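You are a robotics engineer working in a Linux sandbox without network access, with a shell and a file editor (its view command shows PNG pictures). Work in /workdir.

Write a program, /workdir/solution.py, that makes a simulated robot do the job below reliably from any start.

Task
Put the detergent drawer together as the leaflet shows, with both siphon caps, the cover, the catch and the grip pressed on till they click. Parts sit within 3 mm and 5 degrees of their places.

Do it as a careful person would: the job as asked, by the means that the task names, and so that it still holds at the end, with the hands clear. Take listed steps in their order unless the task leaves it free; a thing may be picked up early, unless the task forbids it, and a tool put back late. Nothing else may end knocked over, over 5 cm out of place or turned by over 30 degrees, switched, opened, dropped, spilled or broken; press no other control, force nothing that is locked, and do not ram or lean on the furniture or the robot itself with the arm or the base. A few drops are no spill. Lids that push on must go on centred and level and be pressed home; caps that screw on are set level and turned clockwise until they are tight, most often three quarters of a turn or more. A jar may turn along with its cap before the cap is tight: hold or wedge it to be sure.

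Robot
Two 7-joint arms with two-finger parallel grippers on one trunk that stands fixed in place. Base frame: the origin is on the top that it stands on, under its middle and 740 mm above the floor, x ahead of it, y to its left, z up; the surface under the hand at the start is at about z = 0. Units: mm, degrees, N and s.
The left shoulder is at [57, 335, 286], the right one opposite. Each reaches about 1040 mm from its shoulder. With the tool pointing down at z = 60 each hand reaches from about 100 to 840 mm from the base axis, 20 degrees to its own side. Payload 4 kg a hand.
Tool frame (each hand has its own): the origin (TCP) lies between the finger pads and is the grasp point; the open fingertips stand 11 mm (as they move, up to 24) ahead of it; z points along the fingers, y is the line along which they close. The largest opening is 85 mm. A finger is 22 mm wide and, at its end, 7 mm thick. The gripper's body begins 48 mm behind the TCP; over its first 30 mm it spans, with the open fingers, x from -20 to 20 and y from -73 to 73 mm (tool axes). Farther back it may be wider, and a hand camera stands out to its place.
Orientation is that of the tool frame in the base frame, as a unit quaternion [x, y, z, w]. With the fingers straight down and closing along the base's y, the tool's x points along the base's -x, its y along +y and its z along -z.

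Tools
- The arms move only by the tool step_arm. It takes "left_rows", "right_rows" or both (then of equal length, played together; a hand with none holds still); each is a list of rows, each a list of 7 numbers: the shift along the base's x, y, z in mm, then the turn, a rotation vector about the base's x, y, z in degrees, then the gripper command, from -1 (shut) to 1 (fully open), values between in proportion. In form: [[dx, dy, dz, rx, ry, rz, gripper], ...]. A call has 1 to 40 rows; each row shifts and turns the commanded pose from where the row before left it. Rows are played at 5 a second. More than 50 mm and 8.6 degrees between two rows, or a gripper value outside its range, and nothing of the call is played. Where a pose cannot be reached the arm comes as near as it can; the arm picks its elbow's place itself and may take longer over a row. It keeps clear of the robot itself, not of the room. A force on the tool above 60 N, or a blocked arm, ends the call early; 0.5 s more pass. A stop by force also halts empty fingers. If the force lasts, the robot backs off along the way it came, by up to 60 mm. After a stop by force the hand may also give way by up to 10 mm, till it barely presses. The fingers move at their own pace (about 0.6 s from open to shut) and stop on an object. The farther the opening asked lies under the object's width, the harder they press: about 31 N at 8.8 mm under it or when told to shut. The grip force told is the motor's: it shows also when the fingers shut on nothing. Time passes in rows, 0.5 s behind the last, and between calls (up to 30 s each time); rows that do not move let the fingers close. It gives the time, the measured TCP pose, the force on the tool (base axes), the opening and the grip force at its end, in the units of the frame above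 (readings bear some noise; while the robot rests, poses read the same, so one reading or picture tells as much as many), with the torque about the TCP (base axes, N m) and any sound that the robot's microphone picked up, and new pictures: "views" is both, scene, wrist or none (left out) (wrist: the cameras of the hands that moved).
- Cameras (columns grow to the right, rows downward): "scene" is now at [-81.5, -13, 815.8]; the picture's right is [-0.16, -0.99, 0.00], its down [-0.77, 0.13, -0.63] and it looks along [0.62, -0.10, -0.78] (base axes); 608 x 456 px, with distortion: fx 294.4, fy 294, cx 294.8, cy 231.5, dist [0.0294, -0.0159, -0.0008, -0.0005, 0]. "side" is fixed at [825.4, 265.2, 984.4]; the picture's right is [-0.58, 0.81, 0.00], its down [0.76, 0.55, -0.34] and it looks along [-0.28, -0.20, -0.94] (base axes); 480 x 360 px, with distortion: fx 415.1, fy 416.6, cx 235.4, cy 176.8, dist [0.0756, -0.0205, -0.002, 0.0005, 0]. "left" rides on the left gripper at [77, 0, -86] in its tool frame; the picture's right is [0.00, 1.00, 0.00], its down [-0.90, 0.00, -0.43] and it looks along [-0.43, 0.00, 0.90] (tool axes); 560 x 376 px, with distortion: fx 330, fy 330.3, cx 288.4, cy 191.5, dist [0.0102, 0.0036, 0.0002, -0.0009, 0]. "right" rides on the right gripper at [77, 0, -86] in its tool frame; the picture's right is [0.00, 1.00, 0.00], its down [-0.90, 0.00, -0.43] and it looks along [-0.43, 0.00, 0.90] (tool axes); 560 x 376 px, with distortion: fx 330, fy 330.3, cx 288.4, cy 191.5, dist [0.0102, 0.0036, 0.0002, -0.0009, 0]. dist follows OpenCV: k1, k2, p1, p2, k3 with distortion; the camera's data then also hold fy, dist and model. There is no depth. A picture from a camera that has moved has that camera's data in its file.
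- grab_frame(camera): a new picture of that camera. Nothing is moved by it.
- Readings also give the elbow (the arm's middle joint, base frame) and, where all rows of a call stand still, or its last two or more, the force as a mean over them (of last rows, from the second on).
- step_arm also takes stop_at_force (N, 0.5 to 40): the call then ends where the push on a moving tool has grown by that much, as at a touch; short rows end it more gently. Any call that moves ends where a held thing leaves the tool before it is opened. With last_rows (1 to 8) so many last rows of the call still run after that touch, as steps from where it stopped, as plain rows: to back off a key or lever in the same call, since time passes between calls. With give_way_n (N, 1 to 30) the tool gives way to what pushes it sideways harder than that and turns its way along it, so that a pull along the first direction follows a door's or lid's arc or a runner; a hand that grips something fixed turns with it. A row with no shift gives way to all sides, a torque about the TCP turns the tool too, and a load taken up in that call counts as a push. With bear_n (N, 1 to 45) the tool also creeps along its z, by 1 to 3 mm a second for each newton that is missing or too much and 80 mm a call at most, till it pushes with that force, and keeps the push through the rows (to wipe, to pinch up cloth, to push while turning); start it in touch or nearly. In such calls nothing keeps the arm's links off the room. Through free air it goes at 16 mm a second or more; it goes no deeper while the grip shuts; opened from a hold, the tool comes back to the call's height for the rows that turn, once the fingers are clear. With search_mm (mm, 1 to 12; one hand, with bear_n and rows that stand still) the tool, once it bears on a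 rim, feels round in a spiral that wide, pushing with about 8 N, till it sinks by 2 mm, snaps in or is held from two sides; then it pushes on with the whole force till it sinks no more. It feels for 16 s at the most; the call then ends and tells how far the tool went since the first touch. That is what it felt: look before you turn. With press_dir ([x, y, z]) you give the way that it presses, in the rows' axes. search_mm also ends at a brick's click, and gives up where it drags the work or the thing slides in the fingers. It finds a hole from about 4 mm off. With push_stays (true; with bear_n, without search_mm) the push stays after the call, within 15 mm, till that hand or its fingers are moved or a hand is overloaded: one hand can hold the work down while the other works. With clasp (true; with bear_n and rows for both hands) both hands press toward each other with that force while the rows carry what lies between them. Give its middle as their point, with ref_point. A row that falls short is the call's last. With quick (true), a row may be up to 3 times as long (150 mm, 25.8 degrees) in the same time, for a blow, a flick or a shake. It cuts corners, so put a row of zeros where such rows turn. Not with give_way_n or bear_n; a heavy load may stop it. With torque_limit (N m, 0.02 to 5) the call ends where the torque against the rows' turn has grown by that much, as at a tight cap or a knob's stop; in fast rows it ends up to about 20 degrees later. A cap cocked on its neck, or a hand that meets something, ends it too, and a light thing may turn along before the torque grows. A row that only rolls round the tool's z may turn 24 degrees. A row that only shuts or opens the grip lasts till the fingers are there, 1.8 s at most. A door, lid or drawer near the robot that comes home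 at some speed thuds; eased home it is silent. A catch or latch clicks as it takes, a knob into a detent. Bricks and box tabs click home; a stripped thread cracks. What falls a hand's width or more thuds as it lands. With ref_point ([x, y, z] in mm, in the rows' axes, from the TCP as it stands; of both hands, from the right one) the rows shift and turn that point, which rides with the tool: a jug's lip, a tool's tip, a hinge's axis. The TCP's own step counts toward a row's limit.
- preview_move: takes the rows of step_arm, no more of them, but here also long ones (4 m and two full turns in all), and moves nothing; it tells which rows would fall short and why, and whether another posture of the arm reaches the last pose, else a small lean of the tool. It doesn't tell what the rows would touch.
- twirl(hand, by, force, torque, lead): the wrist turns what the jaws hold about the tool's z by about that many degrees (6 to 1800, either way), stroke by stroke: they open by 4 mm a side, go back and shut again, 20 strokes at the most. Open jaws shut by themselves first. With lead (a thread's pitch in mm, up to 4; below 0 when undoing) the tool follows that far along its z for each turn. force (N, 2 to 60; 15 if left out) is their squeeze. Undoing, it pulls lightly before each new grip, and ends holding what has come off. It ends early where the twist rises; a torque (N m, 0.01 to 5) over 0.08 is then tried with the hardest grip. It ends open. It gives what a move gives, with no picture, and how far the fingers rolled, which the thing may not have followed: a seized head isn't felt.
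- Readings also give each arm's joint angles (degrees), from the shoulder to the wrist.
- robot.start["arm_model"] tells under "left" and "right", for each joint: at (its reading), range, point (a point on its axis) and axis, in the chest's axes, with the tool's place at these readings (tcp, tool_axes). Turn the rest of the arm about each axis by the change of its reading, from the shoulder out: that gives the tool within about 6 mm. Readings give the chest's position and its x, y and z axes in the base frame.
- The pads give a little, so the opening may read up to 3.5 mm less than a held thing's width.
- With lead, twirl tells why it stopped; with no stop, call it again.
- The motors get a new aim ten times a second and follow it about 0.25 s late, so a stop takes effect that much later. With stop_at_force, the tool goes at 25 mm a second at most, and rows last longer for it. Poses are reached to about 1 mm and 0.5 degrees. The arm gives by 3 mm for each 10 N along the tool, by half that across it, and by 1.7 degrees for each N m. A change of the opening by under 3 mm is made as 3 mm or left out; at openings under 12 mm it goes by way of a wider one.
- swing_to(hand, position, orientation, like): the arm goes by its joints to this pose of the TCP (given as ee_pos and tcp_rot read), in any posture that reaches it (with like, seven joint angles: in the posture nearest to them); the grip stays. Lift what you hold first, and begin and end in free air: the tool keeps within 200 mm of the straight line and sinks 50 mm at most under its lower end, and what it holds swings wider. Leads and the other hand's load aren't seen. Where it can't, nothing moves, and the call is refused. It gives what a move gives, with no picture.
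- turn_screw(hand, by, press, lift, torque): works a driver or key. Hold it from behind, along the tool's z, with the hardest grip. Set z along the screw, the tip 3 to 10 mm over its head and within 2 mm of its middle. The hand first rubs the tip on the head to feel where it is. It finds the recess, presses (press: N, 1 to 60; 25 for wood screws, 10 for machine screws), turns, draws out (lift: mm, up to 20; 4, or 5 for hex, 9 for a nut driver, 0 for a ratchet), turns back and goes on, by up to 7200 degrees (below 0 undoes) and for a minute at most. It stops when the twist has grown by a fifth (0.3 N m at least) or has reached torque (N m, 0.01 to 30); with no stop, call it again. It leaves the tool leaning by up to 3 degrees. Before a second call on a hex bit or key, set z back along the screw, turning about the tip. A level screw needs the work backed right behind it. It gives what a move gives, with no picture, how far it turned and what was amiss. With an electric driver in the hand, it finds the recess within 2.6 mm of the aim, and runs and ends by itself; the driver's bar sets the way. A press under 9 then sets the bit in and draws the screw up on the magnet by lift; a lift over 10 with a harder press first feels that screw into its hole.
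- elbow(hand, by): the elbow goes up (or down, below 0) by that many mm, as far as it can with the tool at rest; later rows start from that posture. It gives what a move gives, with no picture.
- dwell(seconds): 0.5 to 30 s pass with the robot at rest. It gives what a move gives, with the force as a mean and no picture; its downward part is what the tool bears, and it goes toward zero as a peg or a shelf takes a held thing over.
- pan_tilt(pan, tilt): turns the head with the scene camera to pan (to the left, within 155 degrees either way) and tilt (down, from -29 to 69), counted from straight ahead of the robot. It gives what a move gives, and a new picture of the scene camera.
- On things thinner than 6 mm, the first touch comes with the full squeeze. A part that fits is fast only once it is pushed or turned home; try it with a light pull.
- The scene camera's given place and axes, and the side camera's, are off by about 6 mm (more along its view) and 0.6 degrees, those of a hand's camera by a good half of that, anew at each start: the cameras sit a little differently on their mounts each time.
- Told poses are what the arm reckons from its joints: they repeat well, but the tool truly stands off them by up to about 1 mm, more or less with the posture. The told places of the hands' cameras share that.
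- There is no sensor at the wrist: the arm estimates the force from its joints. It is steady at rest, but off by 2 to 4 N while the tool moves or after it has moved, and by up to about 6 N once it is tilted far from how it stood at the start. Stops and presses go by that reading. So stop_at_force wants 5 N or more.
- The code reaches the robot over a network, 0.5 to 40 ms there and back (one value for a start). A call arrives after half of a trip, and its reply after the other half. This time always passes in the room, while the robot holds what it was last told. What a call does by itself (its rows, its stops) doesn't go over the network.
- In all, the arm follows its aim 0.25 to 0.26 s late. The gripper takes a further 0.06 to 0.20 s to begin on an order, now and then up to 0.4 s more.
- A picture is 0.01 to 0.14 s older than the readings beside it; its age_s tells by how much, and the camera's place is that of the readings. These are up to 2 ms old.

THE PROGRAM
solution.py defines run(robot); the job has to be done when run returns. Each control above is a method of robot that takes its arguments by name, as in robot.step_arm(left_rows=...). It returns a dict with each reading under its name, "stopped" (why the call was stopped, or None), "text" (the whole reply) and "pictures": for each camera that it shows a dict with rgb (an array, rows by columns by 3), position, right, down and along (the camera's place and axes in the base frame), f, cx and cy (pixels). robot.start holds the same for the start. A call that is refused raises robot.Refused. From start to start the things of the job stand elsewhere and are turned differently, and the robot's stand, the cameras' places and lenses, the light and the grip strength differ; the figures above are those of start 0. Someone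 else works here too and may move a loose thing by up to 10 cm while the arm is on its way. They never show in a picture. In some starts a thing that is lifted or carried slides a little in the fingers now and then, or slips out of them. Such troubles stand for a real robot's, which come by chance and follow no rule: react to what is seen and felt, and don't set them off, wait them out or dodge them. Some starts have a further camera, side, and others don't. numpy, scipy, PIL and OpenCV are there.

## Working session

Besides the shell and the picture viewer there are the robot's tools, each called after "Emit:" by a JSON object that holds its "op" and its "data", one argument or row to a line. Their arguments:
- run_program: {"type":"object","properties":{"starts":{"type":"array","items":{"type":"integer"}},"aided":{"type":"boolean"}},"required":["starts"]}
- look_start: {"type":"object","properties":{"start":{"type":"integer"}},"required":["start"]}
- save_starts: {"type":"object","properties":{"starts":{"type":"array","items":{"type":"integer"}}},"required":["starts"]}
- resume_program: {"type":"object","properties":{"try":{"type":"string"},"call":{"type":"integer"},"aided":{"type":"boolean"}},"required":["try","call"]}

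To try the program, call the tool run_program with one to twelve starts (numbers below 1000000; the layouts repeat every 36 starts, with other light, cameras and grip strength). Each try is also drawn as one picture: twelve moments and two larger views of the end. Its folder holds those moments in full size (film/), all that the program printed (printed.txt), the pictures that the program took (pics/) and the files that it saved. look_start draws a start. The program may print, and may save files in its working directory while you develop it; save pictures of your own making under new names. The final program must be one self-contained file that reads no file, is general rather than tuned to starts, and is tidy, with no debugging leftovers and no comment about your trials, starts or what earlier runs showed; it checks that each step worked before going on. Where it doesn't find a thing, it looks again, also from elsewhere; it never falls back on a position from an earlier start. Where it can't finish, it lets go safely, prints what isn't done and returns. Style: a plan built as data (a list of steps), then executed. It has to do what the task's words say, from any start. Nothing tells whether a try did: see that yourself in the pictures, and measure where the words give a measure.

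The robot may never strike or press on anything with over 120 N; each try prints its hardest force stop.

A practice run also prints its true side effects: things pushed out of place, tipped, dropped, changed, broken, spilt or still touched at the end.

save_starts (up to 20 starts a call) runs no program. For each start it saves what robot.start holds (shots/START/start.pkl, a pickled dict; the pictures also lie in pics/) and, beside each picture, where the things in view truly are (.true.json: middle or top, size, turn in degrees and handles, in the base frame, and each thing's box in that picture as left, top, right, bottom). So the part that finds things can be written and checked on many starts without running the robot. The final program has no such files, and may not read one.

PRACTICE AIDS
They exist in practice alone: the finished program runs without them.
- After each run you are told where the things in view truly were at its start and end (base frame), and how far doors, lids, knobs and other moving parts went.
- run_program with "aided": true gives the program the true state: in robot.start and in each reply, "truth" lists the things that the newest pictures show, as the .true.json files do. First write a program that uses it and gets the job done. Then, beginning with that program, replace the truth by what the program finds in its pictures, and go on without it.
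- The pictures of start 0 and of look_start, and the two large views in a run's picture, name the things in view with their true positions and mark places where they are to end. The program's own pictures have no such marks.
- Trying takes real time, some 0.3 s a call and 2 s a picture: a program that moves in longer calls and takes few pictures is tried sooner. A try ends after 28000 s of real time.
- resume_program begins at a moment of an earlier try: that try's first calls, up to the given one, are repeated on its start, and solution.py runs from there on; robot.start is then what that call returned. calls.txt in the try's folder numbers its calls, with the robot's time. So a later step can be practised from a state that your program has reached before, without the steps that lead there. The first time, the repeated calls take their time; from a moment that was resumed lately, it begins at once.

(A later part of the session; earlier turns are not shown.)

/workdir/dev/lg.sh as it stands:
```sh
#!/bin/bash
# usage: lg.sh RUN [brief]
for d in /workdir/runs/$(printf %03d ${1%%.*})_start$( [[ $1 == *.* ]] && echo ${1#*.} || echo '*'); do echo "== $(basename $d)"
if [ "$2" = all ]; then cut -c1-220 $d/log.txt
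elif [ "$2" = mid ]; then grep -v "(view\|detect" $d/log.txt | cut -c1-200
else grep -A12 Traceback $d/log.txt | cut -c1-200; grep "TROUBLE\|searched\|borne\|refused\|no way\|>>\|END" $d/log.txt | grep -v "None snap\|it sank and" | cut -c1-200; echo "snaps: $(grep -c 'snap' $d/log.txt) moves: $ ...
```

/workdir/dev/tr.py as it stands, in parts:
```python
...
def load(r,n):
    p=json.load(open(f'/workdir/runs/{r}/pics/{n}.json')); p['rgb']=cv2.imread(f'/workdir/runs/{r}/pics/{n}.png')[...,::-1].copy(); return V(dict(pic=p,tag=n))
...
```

```bash
cd /workdir && dev/lg.sh 17.4 mid | sed -n 20,100p
```

```text
[67 145s] in hand 0.81 357 28.1 [0.13 0.04 0.21] [-0.04 -1.01 -0.01]
[67 145s] measure body 0.92 2090 [-0.07  0.22  0.  ] [ 0.04 -0.17 -0.03]
[67 145s] off 0.7
[69 156s] pushed [ 0.16 -0.42 -1.07] [ 0.4 -0.8 -0.2] 0
[73 160s] measure body 0.93 2207 [ 0.07  0.5  -0.06] [ 0.06 -0.09  0.17]
[73 160s] check 0.75 246 [-0.31  0.02 -0.04] [-0.35  0.11 -0.04]
[79 172s] sight first siphon cap 0.96 267 [ 1.8  -0.47 -0.28] [ 0.03 -0.01  0.15]
[79 172s] hole 0.6
[79 172s] MOVE first siphon cap left 45 45 18 True [557.89 221.37   4.07]
[86 193s] sight first siphon cap 0.96 188 [-0.92 -0.21  0.74] [ 0.04 -0.   -0.17]
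[90 198s] gripped 18.1 18 [-0.4  -0.54  0.24] [ 0.  -1.   0.2]
[100 215s] in hand 0.95 151 18.1 [-0.53 -0.11  0.94] [ 0.07 -0.21 -0.04]
[100 215s] measure body 0.89 1960 [-0.02 -0.98 -0.19] [-0.25  0.12 -0.03]
[100 215s] off 0.69
[103 220s] in hand 0.93 156 18.1 [-3.03 -0.12  7.62] [ 0.15 -0.95 -0.08]
[103 220s] measure body 0.91 1968 [-0.21 -0.5   0.29] [-0.16 -0.01  0.  ]
[103 220s] off 7.1
[106 224s] in hand 0.91 156 18.1 [-3.11 -0.16  7.76] [ 0.2  -0.95 -0.1 ]
[106 224s] measure body 0.89 1779 [-0.07  0.2   0.13] [ 0.09 -0.11 -0.  ]
[106 224s] off 0.85
[108 230s] pushed [ 1.23  0.64 28.52] [-0.8 -0.6  1.8] 0
[109 241s]   >> step_arm stopped in row 8 (left hand): it sank and bears again, or is held from two sides; the commanded pose is now the measured one None
[109 241s] searched [ 0.23 -0.86 21.42] [ 0.8 -1.1  1.3] 0
[116 250s] measure body 0.94 1639 [ -0.76 -11.63  -0.2 ] [-0.02 -0.19 -0.83]
[118 256s] touched [-0.34  0.3  13.36] [ 1.7 -2.7  0.6] 0
[119 258s] pressed 18 [ 4.96 -2.6   9.16] [ 2.6 -1.4 16.7] 0
[120 259s] TROUBLE the first siphon cap is not home
[164 318s] TROUBLE the first siphon cap is nowhere to be seen
[206 376s] TROUBLE the first siphon cap is nowhere to be seen
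[248 434s] TROUBLE the first siphon cap is nowhere to be seen
[290 492s] TROUBLE the first siphon cap is nowhere to be seen
[331 546s] TROUBLE the first siphon cap is nowhere to be seen
[372 600s] TROUBLE the first siphon cap is nowhere to be seen
[413 653s] TROUBLE the first siphon cap is nowhere to be seen
[414 658s] END cpu 122.28 pics 123
```

```bash
cd /workdir && dev/lg.sh 17.4 all | sed -n '/MOVE first/,/nowhere/p' | head -50; cat dev/om.py
```

```text
[79 172s] MOVE first siphon cap left 45 45 18 True [557.89 221.37   4.07]
[86 193s] sight first siphon cap 0.96 188 [-0.92 -0.21  0.74] [ 0.04 -0.   -0.17]
[86 193s]   (view 19 )
[90 198s] gripped 18.1 18 [-0.4  -0.54  0.24] [ 0.  -1.   0.2]
[100 215s] in hand 0.95 151 18.1 [-0.53 -0.11  0.94] [ 0.07 -0.21 -0.04]
[100 215s] measure body 0.89 1960 [-0.02 -0.98 -0.19] [-0.25  0.12 -0.03]
[100 215s]   (view 21 )
[100 215s] off 0.69
[103 220s] in hand 0.93 156 18.1 [-3.03 -0.12  7.62] [ 0.15 -0.95 -0.08]
[103 220s] measure body 0.91 1968 [-0.21 -0.5   0.29] [-0.16 -0.01  0.  ]
[103 220s]   (view 22 )
[103 220s] off 7.1
[106 224s] in hand 0.91 156 18.1 [-3.11 -0.16  7.76] [ 0.2  -0.95 -0.1 ]
[106 224s] measure body 0.89 1779 [-0.07  0.2   0.13] [ 0.09 -0.11 -0.  ]
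[106 224s]   (view 23 )
[106 224s] off 0.85
[108 230s] pushed [ 1.23  0.64 28.52] [-0.8 -0.6  1.8] 0
[109 241s]   >> step_arm stopped in row 8 (left hand): it sank and bears again, or is held from two sides; the commanded pose is now the measured one None
[109 241s] searched [ 0.23 -0.86 21.42] [ 0.8 -1.1  1.3] 0
[116 250s] measure body 0.94 1639 [ -0.76 -11.63  -0.2 ] [-0.02 -0.19 -0.83]
[116 250s]   (view 24 )
[118 256s] touched [-0.34  0.3  13.36] [ 1.7 -2.7  0.6] 0
[119 258s] pressed 18 [ 4.96 -2.6   9.16] [ 2.6 -1.4 16.7] 0
[120 259s] TROUBLE the first siphon cap is not home
[122 260s] detect first siphon cap []
[122 260s]   (view 25 )
[127 266s] detect first siphon cap []
[127 266s]   (view 26 )
[146 293s] detect first siphon cap []
[146 293s]   (view 27 28 29 30 31 32 )
[164 318s] detect first siphon cap []
[164 318s]   (view 33 34 35 36 37 38 )
[164 318s] TROUBLE the first siphon cap is nowhere to be seen
import sys,cv2,glob,numpy as np
r=(lambda a:glob.glob(f'/workdir/runs/{int(a[0]):03d}_start'+(a[1] if a[1:] else '*'))[0])(sys.argv[1].split('.')); ns=[int(x) for x in sys.argv[2].split(',')]; cols=int(sys.argv[3]) if len(sys.argv)>3 else 3; W=int(sys.argv[4]) if len(sys.argv)>4 else 1680//cols
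import pickle,os
ims=[]
for n in ns:
    if os.path.exists(f'{r}/o{n:03d}.jpg'): im=cv2.imread(f'{r}/o{n:03d}.jpg')
    else: im=cv2.resize(pickle.load(open(f'{r}/v{n:03d}.pkl','rb'))['pic']['rgb'][...,::-1],None,fx=2,fy=2); cv2.putText(im,str(n),(10,40),0,1.3,(0,0,255),3)
    ims.append(cv2.resize(im,(W,W*376//560),interpolation=cv2.INTER_AREA))
while len(ims)%cols: ims.append(ims[0]*0)
cv2.imwrite('/workdir/pics/a.png',np.vstack([np.hstack(ims[i:i+cols]) for i in range(0,len(ims),cols)]))
```

```bash
cd /workdir && python dev/om.py 17.4 21,22,23,24,25,26 2 840
```

```text
(no output)
```

View /workdir/pics/a.png

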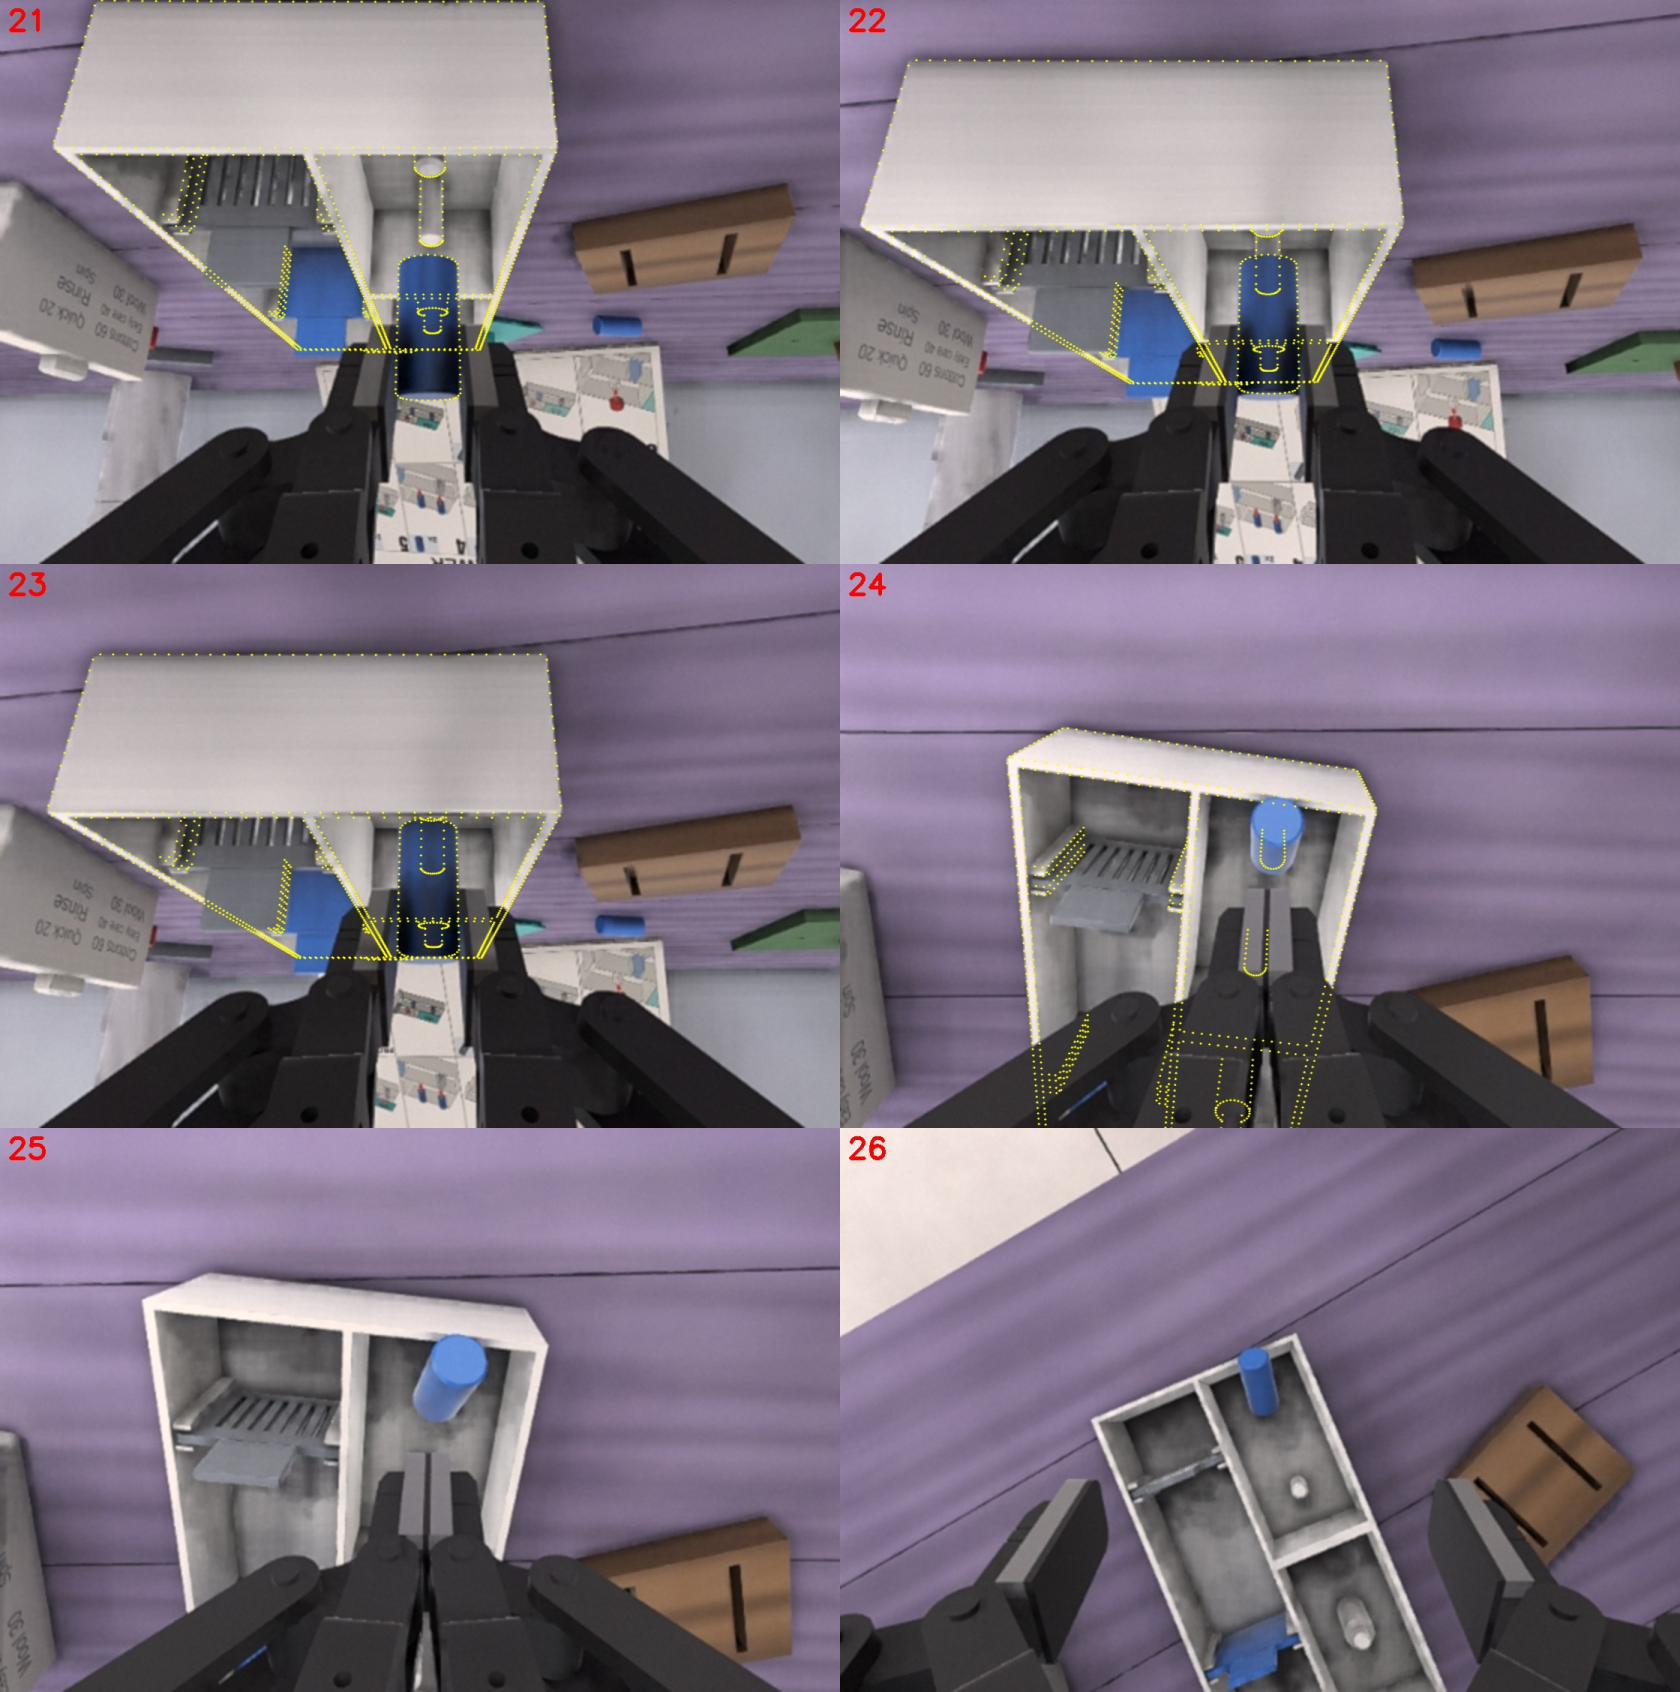

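```bash
cd /workdir && for s in 0 1 2 3 5; do echo == $s; grep "MOVE\|in hand\|TROUBLE\|pushed\|searched\|borne\|pressed\|set down" runs/017_start$s/log.txt | sed 's/^\[[0-9]* //' | cut -c1-90 | awk '/MOVE/{printf "\n%s\n",$0; next} {print "    "$0}' | grep -v "^$"; done | head -230
```

```text
== 0
43s] MOVE powder comb left 15 15 28 True [488.7  182.01   3.39]
    94s] in hand 0.85 425 28.1 [-0.17 -0.02 -0.54] [ 0.05 -0.52 -0.03]
    100s] in hand 0.82 425 28.1 [-0.15 -0.02 -0.41] [ 0.03 -0.51 -0.02]
    112s] pushed [ 0.14 -0.37 -0.53] [ 0.2 -1.5  1.9] 0
116s] MOVE liquid flap left 7 7 28 True [472.74  67.42   4.15]
    142s] in hand 0.99 389 28.1 [-0.24  0.04 -0.66] [-0.   -0.93 -0.11]
    148s] in hand 0.99 390 28.1 [-0.02  0.04 -1.23] [-0.01 -1.06 -0.09]
    160s] pushed [-0.44  0.18  0.11] [-0.3 -0.7  1.7] 0
    175s] TROUBLE no grasp takes the first siphon cap to its seat
    175s] TROUBLE no grasp takes the first siphon cap to its seat
    175s] TROUBLE no grasp takes the first siphon cap to its seat
    175s] TROUBLE no grasp takes the first siphon cap to its seat
    175s] TROUBLE no grasp takes the first siphon cap to its seat
    175s] TROUBLE no grasp takes the first siphon cap to its seat
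    175s] TROUBLE no grasp takes the first siphon cap to its seat
    175s] TROUBLE no grasp takes the first siphon cap to its seat
== 1
54s] MOVE powder comb left 7 7 28 True [229.87 468.51   3.08]
    110s] in hand 0.86 434 27.9 [ 1.77 -0.05 -1.44] [ 0.07 -1.74  0.02]
    115s] in hand 0.88 434 27.9 [ 1.79 -0.04 -1.44] [ 0.05 -1.75 -0.  ]
    126s] pushed [-0.18  0.1   0.62] [-1.2 -0.5  2.4] 0
130s] MOVE liquid flap left 0 0 28 True [323.13 533.31   3.78]
    150s] in hand 0.77 393 27.9 [ 0.01 -0.02  0.15] [-0.03 -0.78  0.07]
    155s] in hand 0.77 393 27.9 [-0.02 -0.01  0.06] [-0.02 -0.66  0.06]
    168s] pushed [ 0.45  0.03 -0.2 ] [-1.8  1.7  1.1] 0
178s] MOVE first siphon cap left 0 0 18 False [371.23 426.09   8.97]
    202s] in hand 1.0 145 18.0 [-0.13 -0.03  0.17] [0.01 0.08 0.02]
    208s] set down [ 0.7   0.46 -0.11] [-3.3  0.6  0.6]
211s] MOVE first siphon cap left 52 38 18 True [178.54 509.59   3.93]
    250s] in hand 0.95 162 17.1 [-0.01  0.13  0.5 ] [-0.13 -0.09  0.06]
    255s] in hand 0.84 162 17.1 [-6.07  0.11 10.52] [-0.14  7.98  0.04]
    255s] TROUBLE the first siphon cap has slid in the fingers
260s] MOVE first siphon cap left 38 45 17.1 False [247.49 671.75   0.  ]
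    267s] in hand 0.85 166 17.1 [-6.12  0.16 10.63] [-0.22  7.96  0.08]
    274s] set down [-0.53  0.05 -2.96] [-1.5  1.4  1.5]
276s] MOVE first siphon cap left 7 8 18 True [178.73 509.44   3.66]
    299s] in hand 0.98 136 18.0 [-0.11 -0.02  0.7 ] [-0.01 -0.33 -0.  ]
    305s] in hand 0.93 137 18.0 [-0.08  0.03  0.57] [-0.1  -0.27 -0.02]
    314s] pushed [-0.34 -0.    1.25] [-1.8  0.2  1.3] 0
    330s] pressed 18 [0.82 1.48 2.03] [-2.4 -1.3 17.6] 0
    332s] pressed 27 [0.72 1.48 1.13] [-3.4 -1.8 26.9] 1
344s] MOVE second siphon cap left 37 52 18 False [371.23 406.59   0.  ]
    386s] in hand 0.82 170 18.0 [ 0.04 -0.38  0.67] [ 0.28 -0.   -0.23]
    392s] set down [ 0.55  0.5  -0.  ] [-2.   0.2 -1.2]
395s] MOVE second siphon cap left 7 7 18 True [224.98 541.8    3.45]
    420s] in hand 0.96 140 18.0 [-0.02 -0.03 -0.09] [ 0.02 -0.08  0.  ]
    425s] in hand 0.93 140 18.0 [ 0.   -0.02 -0.1 ] [-0.   -0.14 -0.  ]
    435s] pushed [0.52 0.22 1.06] [-2.8 -0.2 -1. ] 1
451s] MOVE softener cover left 15 15 10 True [201.81 525.48  45.38]
    478s] in hand 0.72 1034 9.9 [-0.99 -0.06  0.88] [ 0.1  -0.24 -0.08]
    485s] in hand 0.73 1047 9.9 [ 0.23 -0.03  0.34] [ 0.11 -0.38 -0.07]
    491s] pushed [0.32 0.43 0.79] [-2.4 -0.2  0.8] 2
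    508s] pressed 18 [-0.08  0.74 -0.57] [-5.4 -1.  17.7] 3
510s] MOVE release catch left 0 0 23.7 True [299.41 593.95  39.54]
    530s] in hand 1.0 147 23.2 [-1.12 -0.    1.65] [-0.01 -3.02 -0.  ]
    535s] in hand 0.98 147 23.2 [-1.16  0.02  1.66] [-0.   -3.02 -0.  ]
    542s] pushed [0.08 0.04 9.61] [-2.1  0.2 -0.1] 3
    545s] searched [ 0.08 -0.06  0.21] [-3.5 -0.3  1.7] 3
    561s] pressed 18 [0.55 0.53 0.64] [-4.2 -3.1 18.6] 3
    563s] pressed 27 [ 0.65  0.63 -0.56] [-6.8 -5.4 28.5] 4
564s] MOVE front panel left 15 15 30 True [380.3  611.29   0.57]
    596s] in hand 0.72 1305 30.1 [ 1.74 -0.   -0.99] [ 0.03 -1.99 -0.09]
    601s] in hand 0.81 1306 30.1 [ 1.74 -0.   -1.03] [ 0.02 -1.9  -0.09]
    614s] pushed [ 0.04  0.17 -1.03] [-3.6 -1.1  7.1] 4
618s] MOVE grip left 7 8 20 True [380.03 611.5   70.69]
    644s] in hand 0.95 436 20.1 [-0.23  0.01  0.39] [ 0.01 -0.6  -0.02]
    650s] in hand 0.93 437 20.1 [-0.17  0.05  0.09] [ 0.01 -0.4   0.  ]
    658s] pushed [-0.1   0.01  1.32] [-1.3 -0.2  0.2] 5
== 2
42s] MOVE powder comb left 15 15 28 True [317.61  81.61   3.67]
    94s] in hand 0.82 478 28.1 [ 0.99 -0.02 -1.67] [ 0.04 -1.65 -0.01]
    100s] in hand 0.73 475 28.1 [-0.22  0.04 -0.47] [-0.   -0.71 -0.06]
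    112s] pushed [ 0.21 -0.73 -1.15] [-1.7  0.   1.8] 0
116s] MOVE liquid flap left 7 7 28 True [431.48  82.79   3.24]
    140s] in hand 0.89 431 28.1 [ 0.21  0.04 -0.25] [-0.02 -1.   -0.1 ]
    145s] in hand 0.85 431 28.1 [ 0.03  0.06 -0.09] [-0.02 -0.81 -0.09]
    157s] pushed [ 0.35  0.01 -1.29] [-1.3  0.7  6.4] 0
168s] MOVE first siphon cap left 15 15 18 False [565.25 -33.11   8.97]
    197s] in hand 0.9 131 18.0 [-0.57 -0.01 -0.39] [ 0.    4.83 -0.01]
    203s] set down [0.38 0.66 2.1 ] [ 0.6 -0.5 -0.3]
206s] MOVE first siphon cap right 52 37 18 True [295.92 144.43   4.04]
    248s] in hand 0.82 153 17.7 [-0.75  0.13  2.55] [-0.13 -0.85  0.05]
    253s] in hand 0.88 155 17.7 [-0.05  0.17  0.88] [-0.17 -0.05  0.08]
    257s] in hand 0.82 155 17.7 [-0.08  0.24  0.94] [-0.24 -0.1   0.11]
    263s] pushed [-0.44  0.07 30.73] [-2.6  1.8 -0.7] 0
    282s] searched [-0.74  0.27  1.33] [-3.3 -1.2  7.7] 0
    302s] pressed 18 [0.2  1.9  0.56] [-2.7 -2.6 17.2] 0
    304s] pressed 27 [ 0.5   2.4  -0.64] [-4.5 -4.3 27.2] 1
312s] MOVE second siphon cap right 52 38 18 True [349.54 143.67   3.61]
    352s] in hand 0.89 155 18.0 [-0.2  -0.17  0.59] [ 0.19 -0.12 -0.09]
    356s] in hand 0.83 159 18.0 [-0.17 -0.28  0.41] [ 0.27 -0.1  -0.12]
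    366s] pushed [0.2  0.21 1.82] [ 0.6 -1.4  4. ] 1
    385s] pressed 18 [ 0.57  0.9  -0.55] [-3.3 -4.5 18.7] 2
387s] MOVE softener cover right 0 0 10 True [322.27 143.89  45.21]
    406s] in hand 0.82 929 9.9 [0.09 0.   0.34] [-0.02 -0.05 -0.04]
    412s] in hand 0.82 930 9.9 [0.23 0.01 0.18] [-0.04 -0.04 -0.07]
    419s] pushed [-0.08  0.78  0.66] [-1.   1.1  3.5] 2
    434s] pressed 18 [ 0.44  0.24 -0.65] [-1.2 -3.  17.3] 3
435s] MOVE release catch right 0 0 23.7 True [442.53 146.63  39.56]
    457s] in hand 0.94 140 23.5 [-1.13  0.02  1.72] [ 0.   -3.07 -0.  ]
    462s] in hand 0.92 140 23.5 [-1.14  0.1   1.69] [-0.02 -3.07 -0.01]
    469s] pushed [0.06 0.31 0.04] [-2.3 -0.4  7.5] 3
    485s] pressed 18 [0.83 1.24 0.47] [-2.7 -3.7 18.9] 3
    487s] pressed 27 [ 1.63  2.14 -0.43] [-4.3 -4.7 27.2] 4
489s] MOVE front panel left 15 15 14 True [517.85 115.26   0.04]
    518s] in hand 0.8 1044 13.6 [-0.26  0.04  0.71] [ 0.2  -0.11 -0.01]
    523s] in hand 0.77 1041 13.6 [-0.07  0.05  0.62] [ 0.17 -0.2   0.03]
    536s] pushed [-0.41  0.13 -2.08] [-1.3  0.9  5. ] 4
540s] MOVE grip left 0 1 20 True [519.17 117.76  71.2 ]
    559s] in hand 0.94 440 20.0 [-0.52  0.02  0.02] [-0.   -0.04  0.05]
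    564s] in hand 0.89 441 20.0 [-0.48  0.04 -0.09] [-0.    0.04  0.05]
    570s] pushed [ 0.14 -0.6  11.06] [-0.4 -0.5  1.5] 4
    573s] searched [0.24 0.3  2.36] [-0.8 -0.3  1.8] 5
== 3
57s] MOVE powder comb left 0 0 28 True [420.81 432.54   3.53]
    111s] in hand 0.86 341 27.9 [0.21 0.   0.26] [-0.   -1.14  0.01]
    117s] in hand 0.74 341 27.9 [0.21 0.01 0.15] [-0.04 -1.17  0.01]
    129s] pushed [ 0.33  0.25 -1.12] [-0.3  0.1  0.9] 0
133s] MOVE liquid flap left 0 0 28 True [340.86 350.79   3.9 ]
    155s] in hand 0.81 362 27.9 [0.19 0.02 0.08] [-0.09 -1.21  0.1 ]
    160s] in hand 0.73 361 27.9 [0.17 0.04 0.16] [-0.13 -1.3   0.09]
    172s] pushed [-0.31 -0.4  -1.24] [-0.9  1.5  1.2] 0
    184s] TROUBLE the first siphon cap is not where it was
190s] MOVE first siphon cap left 52 38 18 True [479.31 402.27   3.68]
    225s] in hand 0.9 148 17.7 [-0.06  0.32  0.45] [-0.29 -0.08  0.14]
    230s] in hand 0.79 149 17.7 [-0.07  0.22  0.46] [-0.22 -0.06  0.11]
    235s] pushed [ 0.85 -0.35 30.86] [0.2 1.4 0.6] 0
    238s] searched [1.25 0.65 1.26] [-2.1  0.9  2.2] 0
    260s] pressed 18 [0.16 0.49 0.85] [-4.1  0.5 19.3] 0
    262s] pressed 27 [0.36 0.59 0.15] [-6.4  0.  27.3] 1
270s] MOVE second siphon cap left 52 38 18 True [440.19 364.16   3.51]
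    304s] in hand 0.92 152 18.0 [-0.04  0.31  0.94] [-0.3  -0.07  0.13]
    308s] in hand 0.96 155 18.0 [0.2  0.31 1.3 ] [-0.34 -1.88  0.15]
    317s] pushed [-0.15  0.35  1.62] [-1.2  1.4  1.9] 1
    337s] pressed 18 [ 0.62 -0.36  1.15] [-4.5  1.1 17.5] 1
    339s] pressed 27 [ 0.62 -0.16  0.25] [-6.9  0.9 26.6] 2
341s] MOVE softener cover left 0 0 10 True [457.81 386.65  44.72]
    371s] in hand 0.78 892 9.9 [-0.08  0.01 -0.95] [-0.01 -1.92 -0.01]
    376s] in hand 0.8 886 9.9 [-0.17 -0.    0.  ] [-0.01 -0.16  0.02]
    382s] pushed [0.61 0.41 0.34] [0.1 1.2 2.3] 2
    397s] pressed 18 [ 0.75  0.45 -0.45] [-5.1  0.5 18.3] 3
399s] MOVE release catch left 7 7 23.7 True [375.98 299.34  39.91]
    432s] in hand 1.0 137 23.1 [-0.47 -0.01  0.58] [-0.   -0.27 -0.  ]
    437s] in hand 1.0 137 23.1 [-0.5  -0.    0.62] [-0.01 -0.29 -0.  ]
    444s] pushed [ 0.23 -0.33 -0.84] [1.1 2.  1.7] 3
    460s] pressed 18 [ 0.03 -0.15 -0.24] [-2.7  2.  19.8] 4
462s] MOVE front panel left 30 30 14 False [196.47 197.95   0.  ]
    488s] in hand 0.82 891 13.6 [-0.05  0.01  0.13] [ 0.13 -0.3   0.01]
    495s] set down [-0.08 -0.2  -1.73] [1.3 0.9 0. ]
498s] MOVE front panel right 0 0 14 True [301.   266.95   0.14]
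    531s] in hand 0.88 941 13.6 [-0.11  0.01  0.91] [ 0.09 -0.26 -0.03]
    537s] in hand 0.87 931 13.6 [-0.07 -0.01  1.55] [ 0.04 -0.19 -0.1 ]
    550s] pushed [ 0.19  0.39 -2.15] [ 0.5 -0.3  1.5] 4
554s] MOVE grip right 0 0 20 True [301.71 266.71  70.63]
    576s] in hand 0.75 434 20.1 [-0.08 -0.05  0.13] [-0.01 -0.16 -0.05]
    580s] in hand 0.85 433 20.1 [-0.2  -0.04  0.27] [ 0.    0.03 -0.07]
    587s] pushed [0.04 0.74 1.71] [-1.1 -2.4  4.4] 4
    603s] pressed 18 [0.51 0.96 0.11] [-1.2 -5.  18.5] 5
== 5
91s] MOVE powder comb right 23 22 28 True [635.8   79.99   2.68]
    146s] in hand 0.77 491 28.1 [ 0.27 -0.01 -1.68] [ 0.05 -1.01 -0.07]
    151s] in hand 0.84 491 28.1 [ 0.23 -0.04 -1.7 ] [ 0.05 -0.99 -0.05]
    163s] pushed [ 0.11  0.17 -0.7 ] [1.6 1.5 4. ] 0
167s] MOVE liquid flap left 22 23 28 True [648.52 193.22   5.06]
    195s] in hand 0.86 493 28.1 [ 0.85 -0.07 -1.37] [ 0.15 -1.98 -0.08]
    200s] in hand 0.85 494 28.1 [ 0.82 -0.05 -1.62] [ 0.11 -1.85 -0.06]
    212s] pushed [-0.03 -0.62 -0.13] [-2.9 -0.3  2.5] 0
228s] MOVE first siphon cap left 15 15 18 False [ 600.   -169.5     8.97]
    251s] in hand 0.98 120 17.6 [-2.05  0.22  3.14] [-0.07 -2.98 -0.29]
    257s] set down [ 0.12  0.54 -2.  ] [-2.4 -0.7  5.2]
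260s] MOVE first siphon cap left 45 45 18 True [571.72  66.68   3.77]
    300s] in hand 0.95 160 17.6 [ 1.79 -0.01  2.57] [-0.   -8.08  0.  ]
    304s] in hand 0.98 162 17.6 [-1.65 -0.11  3.78] [ 0.09  5.81 -0.05]
    309s] in hand 0.91 159 17.6 [-2.71 -0.08  5.17] [ 0.07  4.82 -0.05]
    313s] in hand 0.82 160 17.6 [-5.49 -0.09  8.37] [ 0.04  7.77 -0.01]
    313s] TROUBLE the first siphon cap has slid in the fingers
318s] MOVE first siphon cap left 50 53 17.6 False [475.  75.   0.]
    328s] TROUBLE the first siphon cap has left the fingers
332s] MOVE first siphon cap left 0 0 18 True [572.57  66.13   3.36]
    355s] in hand 0.96 135 17.6 [-5.98 -0.03  6.09] [-0.06  4.99  0.01]
    360s] in hand 0.95 128 17.6 [-5.97 -0.08  5.91] [-0.05  5.05  0.02]
    367s] pushed [ 0.57 -0.48 26.31] [-2.4  2.7  2.2] 0
    375s] searched [-1.13  5.12 18.31] [-0.3  0.3  4.3] 0
    391s] pressed 18 [ 0.56 -1.02  1.19] [-5.7  4.4 17.2] 0
    393s] pressed 27 [ 1.56 -1.12 -0.01] [-9.1  5.3 28.2] 1
408s] MOVE second siphon cap left 45 45 18 True [575.22 125.87   3.44]
    438s] TROUBLE the second siphon cap has left the fingers
442s] MOVE second siphon cap right 8 7 18 True [575.22 125.87   3.44]
    466s] in hand 0.97 116 17.6 [-0.26  0.04 -1.68] [-0.18  0.08 -0.02]
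    471s] in hand 0.97 114 17.6 [-0.26  0.   -1.89] [-0.02  0.07 -0.  ]
    480s] pushed [0.5  0.96 0.82] [ 0.5 -0.5  4.8] 1
    498s] pressed 18 [1.47 1.89 0.96] [-2.6 -3.1 17.7] 1
    500s] pressed 27 [2.07 2.79 0.26] [-4.  -5.9 26.8] 2
502s] MOVE softener cover right 0 0 10 True [575.41  97.44  46.04]
    525s] in hand 0.86 951 10.1 [-0.1  -0.03  0.18] [ 0.02 -0.01 -0.01]
    531s] in hand 0.85 951 10.1 [0.01 0.   0.2 ] [ 0.01  0.02 -0.09]
    537s] pushed [0.33 0.14 0.35] [ 0.1 -0.4  4.6] 2
    553s] pressed 18 [ 1.49  1.32 -0.02] [-2.4 -3.4 17.9] 2
    555s] pressed 27 [ 2.19  1.92 -1.12] [-4.3 -5.2 26.6] 3
557s] MOVE release catch left 0 0 23.7 True [589.24 218.25  42.19]
    586s] in hand 0.98 145 23.6 [-0.69 -0.06 -0.42] [ 0.   -2.83  0.  ]
    592s] in hand 1.0 138 23.6 [-0.83 -0.02 -0.71] [-0.01 -0.2   0.  ]
    598s] pushed [ 0.73 -0.06 -0.28] [-3.5  2.3  5.3] 3
    616s] pressed 18 [ 1.49 -0.25  0.96] [-5.5  2.4 17.6] 3
    618s] pressed 27 [ 1.59 -0.05  0.06] [-9.   3.8 26.8] 4
620s] MOVE front panel left 0 0 14 True [626.63 290.49  -0.41]
    652s] in hand 0.89 903 13.7 [ 0.11 -0.1   0.7 ] [-0.09 -0.13 -0.02]
    658s] in hand 0.91 903 13.7 [ 0.09 -0.08  0.69] [-0.08 -0.12  0.01]
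    671s] pushed [ 0.5  -0.31 -3.31] [-1.5  0.5  5.6] 4
675s] MOVE grip left 0 0 20 True [625.85 290.69  73.72]
    699s] in hand 0.94 426 20.0 [-0.27 -0.02  0.26] [ 0.01  0.17 -0.11]
    705s] in hand 0.9 426 20.0 [-0.26 -0.03  0.18] [-0.    0.14 -0.14]
    710s] in hand 0.88 426 20.0 [-0.24 -0.04  0.09] [-0.    0.19 -0.15]
    716s] pushed [-0.07  0.16  7.01] [-1.3  1.   2.1] 4
    723s] searched [ 4.23 -0.34 -2.79] [-1.5  1.7  4.4] 5
```

```bash
cd /workdir && python - <<'EOF'
import json,glob
f=sorted(glob.glob('shots/5/pics/*.true.json'))[0]; d=json.load(open(f)); print(d.keys()); 
for t in d['things'][:12]: print(t)
EOF
dev/lg.sh 17.5 all | sed -n '/MOVE first/,/MOVE second/p' | grep "view\|in hand"
```

```text
dict_keys(['time_s', 'things'])
{'name': 'detergent drawer body', 'centre': [612.0, 157.0, 26.0], 'size': [248.0, 130.0, 52.0], 'yaw': 84.0, 'tilt': 0, 'foot_top_z': [0.0, 52.0], 'box': [33, 134, 288, 277]}
{'name': 'liquid flap', 'centre': [781.0, -44.0, 38.0], 'size': [4.0, 59.0, 66.0], 'yaw': 178.0, 'tilt': 0, 'foot_top_z': [5.0, 71.0], 'box': [5, 313, 69, 351]}
{'name': 'powder comb', 'centre': [831.0, -46.0, 38.0], 'size': [4.0, 59.0, 66.0], 'yaw': 178.0, 'tilt': 0, 'foot_top_z': [5.0, 71.0]}
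{'name': 'drawer front panel', 'centre': [319.0, 25.0, 40.0], 'size': [22.0, 156.0, 80.0], 'yaw': -90.0, 'tilt': 0, 'foot_top_z': [0.0, 80.0]}
{'name': 'siphon cap', 'centre': [611.0, -144.0, 9.0], 'size': [18.0, 18.0, 39.0], 'yaw': 56.0, 'tilt': 90, 'foot_top_z': [0.0, 18.0]}
{'name': 'siphon cap', 'centre': [715.0, -145.0, 9.0], 'size': [18.0, 18.0, 39.0], 'yaw': 102.0, 'tilt': 90, 'foot_top_z': [0.0, 18.0]}
{'name': 'softener cover', 'centre': [619.0, -67.0, 13.0], 'size': [118.0, 64.0, 26.0], 'yaw': 175.0, 'tilt': 0, 'foot_top_z': [0.0, 26.0], 'box': [-1, 159, 31, 249]}
{'name': 'release catch', 'centre': [365.0, -132.0, 10.0], 'size': [24.0, 24.0, 20.0], 'yaw': -169.0, 'tilt': 0, 'foot_top_z': [0.0, 20.0]}
{'name': 'drawer grip', 'centre': [370.0, -55.0, 8.0], 'size': [20.0, 80.0, 16.0], 'yaw': -153.0, 'tilt': 0, 'foot_top_z': [0.0, 16.0]}
{'name': 'detergent drawer leaflet', 'centre': [533.0, -307.0, 133.0], 'size': [420.0, 193.0, 265.0], 'yaw': 180.0, 'tilt': 0, 'foot_top_z': [0.0, 265.0]}
[108 238s]   (view 25 )
[119 251s] in hand 0.98 120 17.6 [-2.05  0.22  3.14] [-0.07 -2.98 -0.29]
[130 282s]   (view 28 )
[145 300s] in hand 0.95 160 17.6 [ 1.79 -0.01  2.57] [-0.   -8.08  0.  ]
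[145 300s]   (view 30 )
[148 304s] in hand 0.98 162 17.6 [-1.65 -0.11  3.78] [ 0.09  5.81 -0.05]
[148 304s]   (view 31 )
[151 309s] in hand 0.91 159 17.6 [-2.71 -0.08  5.17] [ 0.07  4.82 -0.05]
[151 309s]   (view 32 )
[154 313s] in hand 0.82 160 17.6 [-5.49 -0.09  8.37] [ 0.04  7.77 -0.01]
[154 313s]   (view 33 )
[161 332s]   (view 34 )
[166 342s]   (view 35 )
[177 355s] in hand 0.96 135 17.6 [-5.98 -0.03  6.09] [-0.06  4.99  0.01]
[177 355s]   (view 37 )
[180 360s] in hand 0.95 128 17.6 [-5.97 -0.08  5.91] [-0.05  5.05  0.02]
[180 360s]   (view 38 )
[189 380s]   (view 39 )
[200 408s]   (view 40 )
```

```bash
cd /workdir && cat > dev/crop.py <<'EOF'
import sys,cv2,glob,numpy as np,pickle,os
out=[]
for spec in sys.argv[1:]:
    a,ns=spec.split(':'); r=glob.glob(f'/workdir/runs/{int(a.split(".")[0]):03d}_start'+a.split('.')[1])[0]
    for n in map(int,ns.split(',')):
        raw=cv2.resize(pickle.load(open(f'{r}/v{n:03d}.pkl','rb'))['pic']['rgb'][...,::-1],None,fx=2,fy=2,interpolation=cv2.INTER_CUBIC)
        im=cv2.imread(f'{r}/o{n:03d}.jpg') if os.path.exists(f'{r}/o{n:03d}.jpg') else raw
        c=np.vstack([(255*(i[280:600,470:690]/255)**.7).astype('u1') for i in (raw,im)]); c=cv2.resize(c,None,fx=1.25,fy=1.25); cv2.putText(c,f'{a}:{n}',(5,20),0,.7,(0,0,255),2); out.append(c)
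while len(out)%6: out.append(out[0]*0)
cv2.imwrite('/workdir/pics/a.png',np.vstack([np.hstack(out[i:i+6]) for i in range(0,len(out),6)]))
EOF
python dev/crop.py 17.5:29,30,31,32,33,36,37,38 17.4:20,21,22,23
```

```text
(no output)
```

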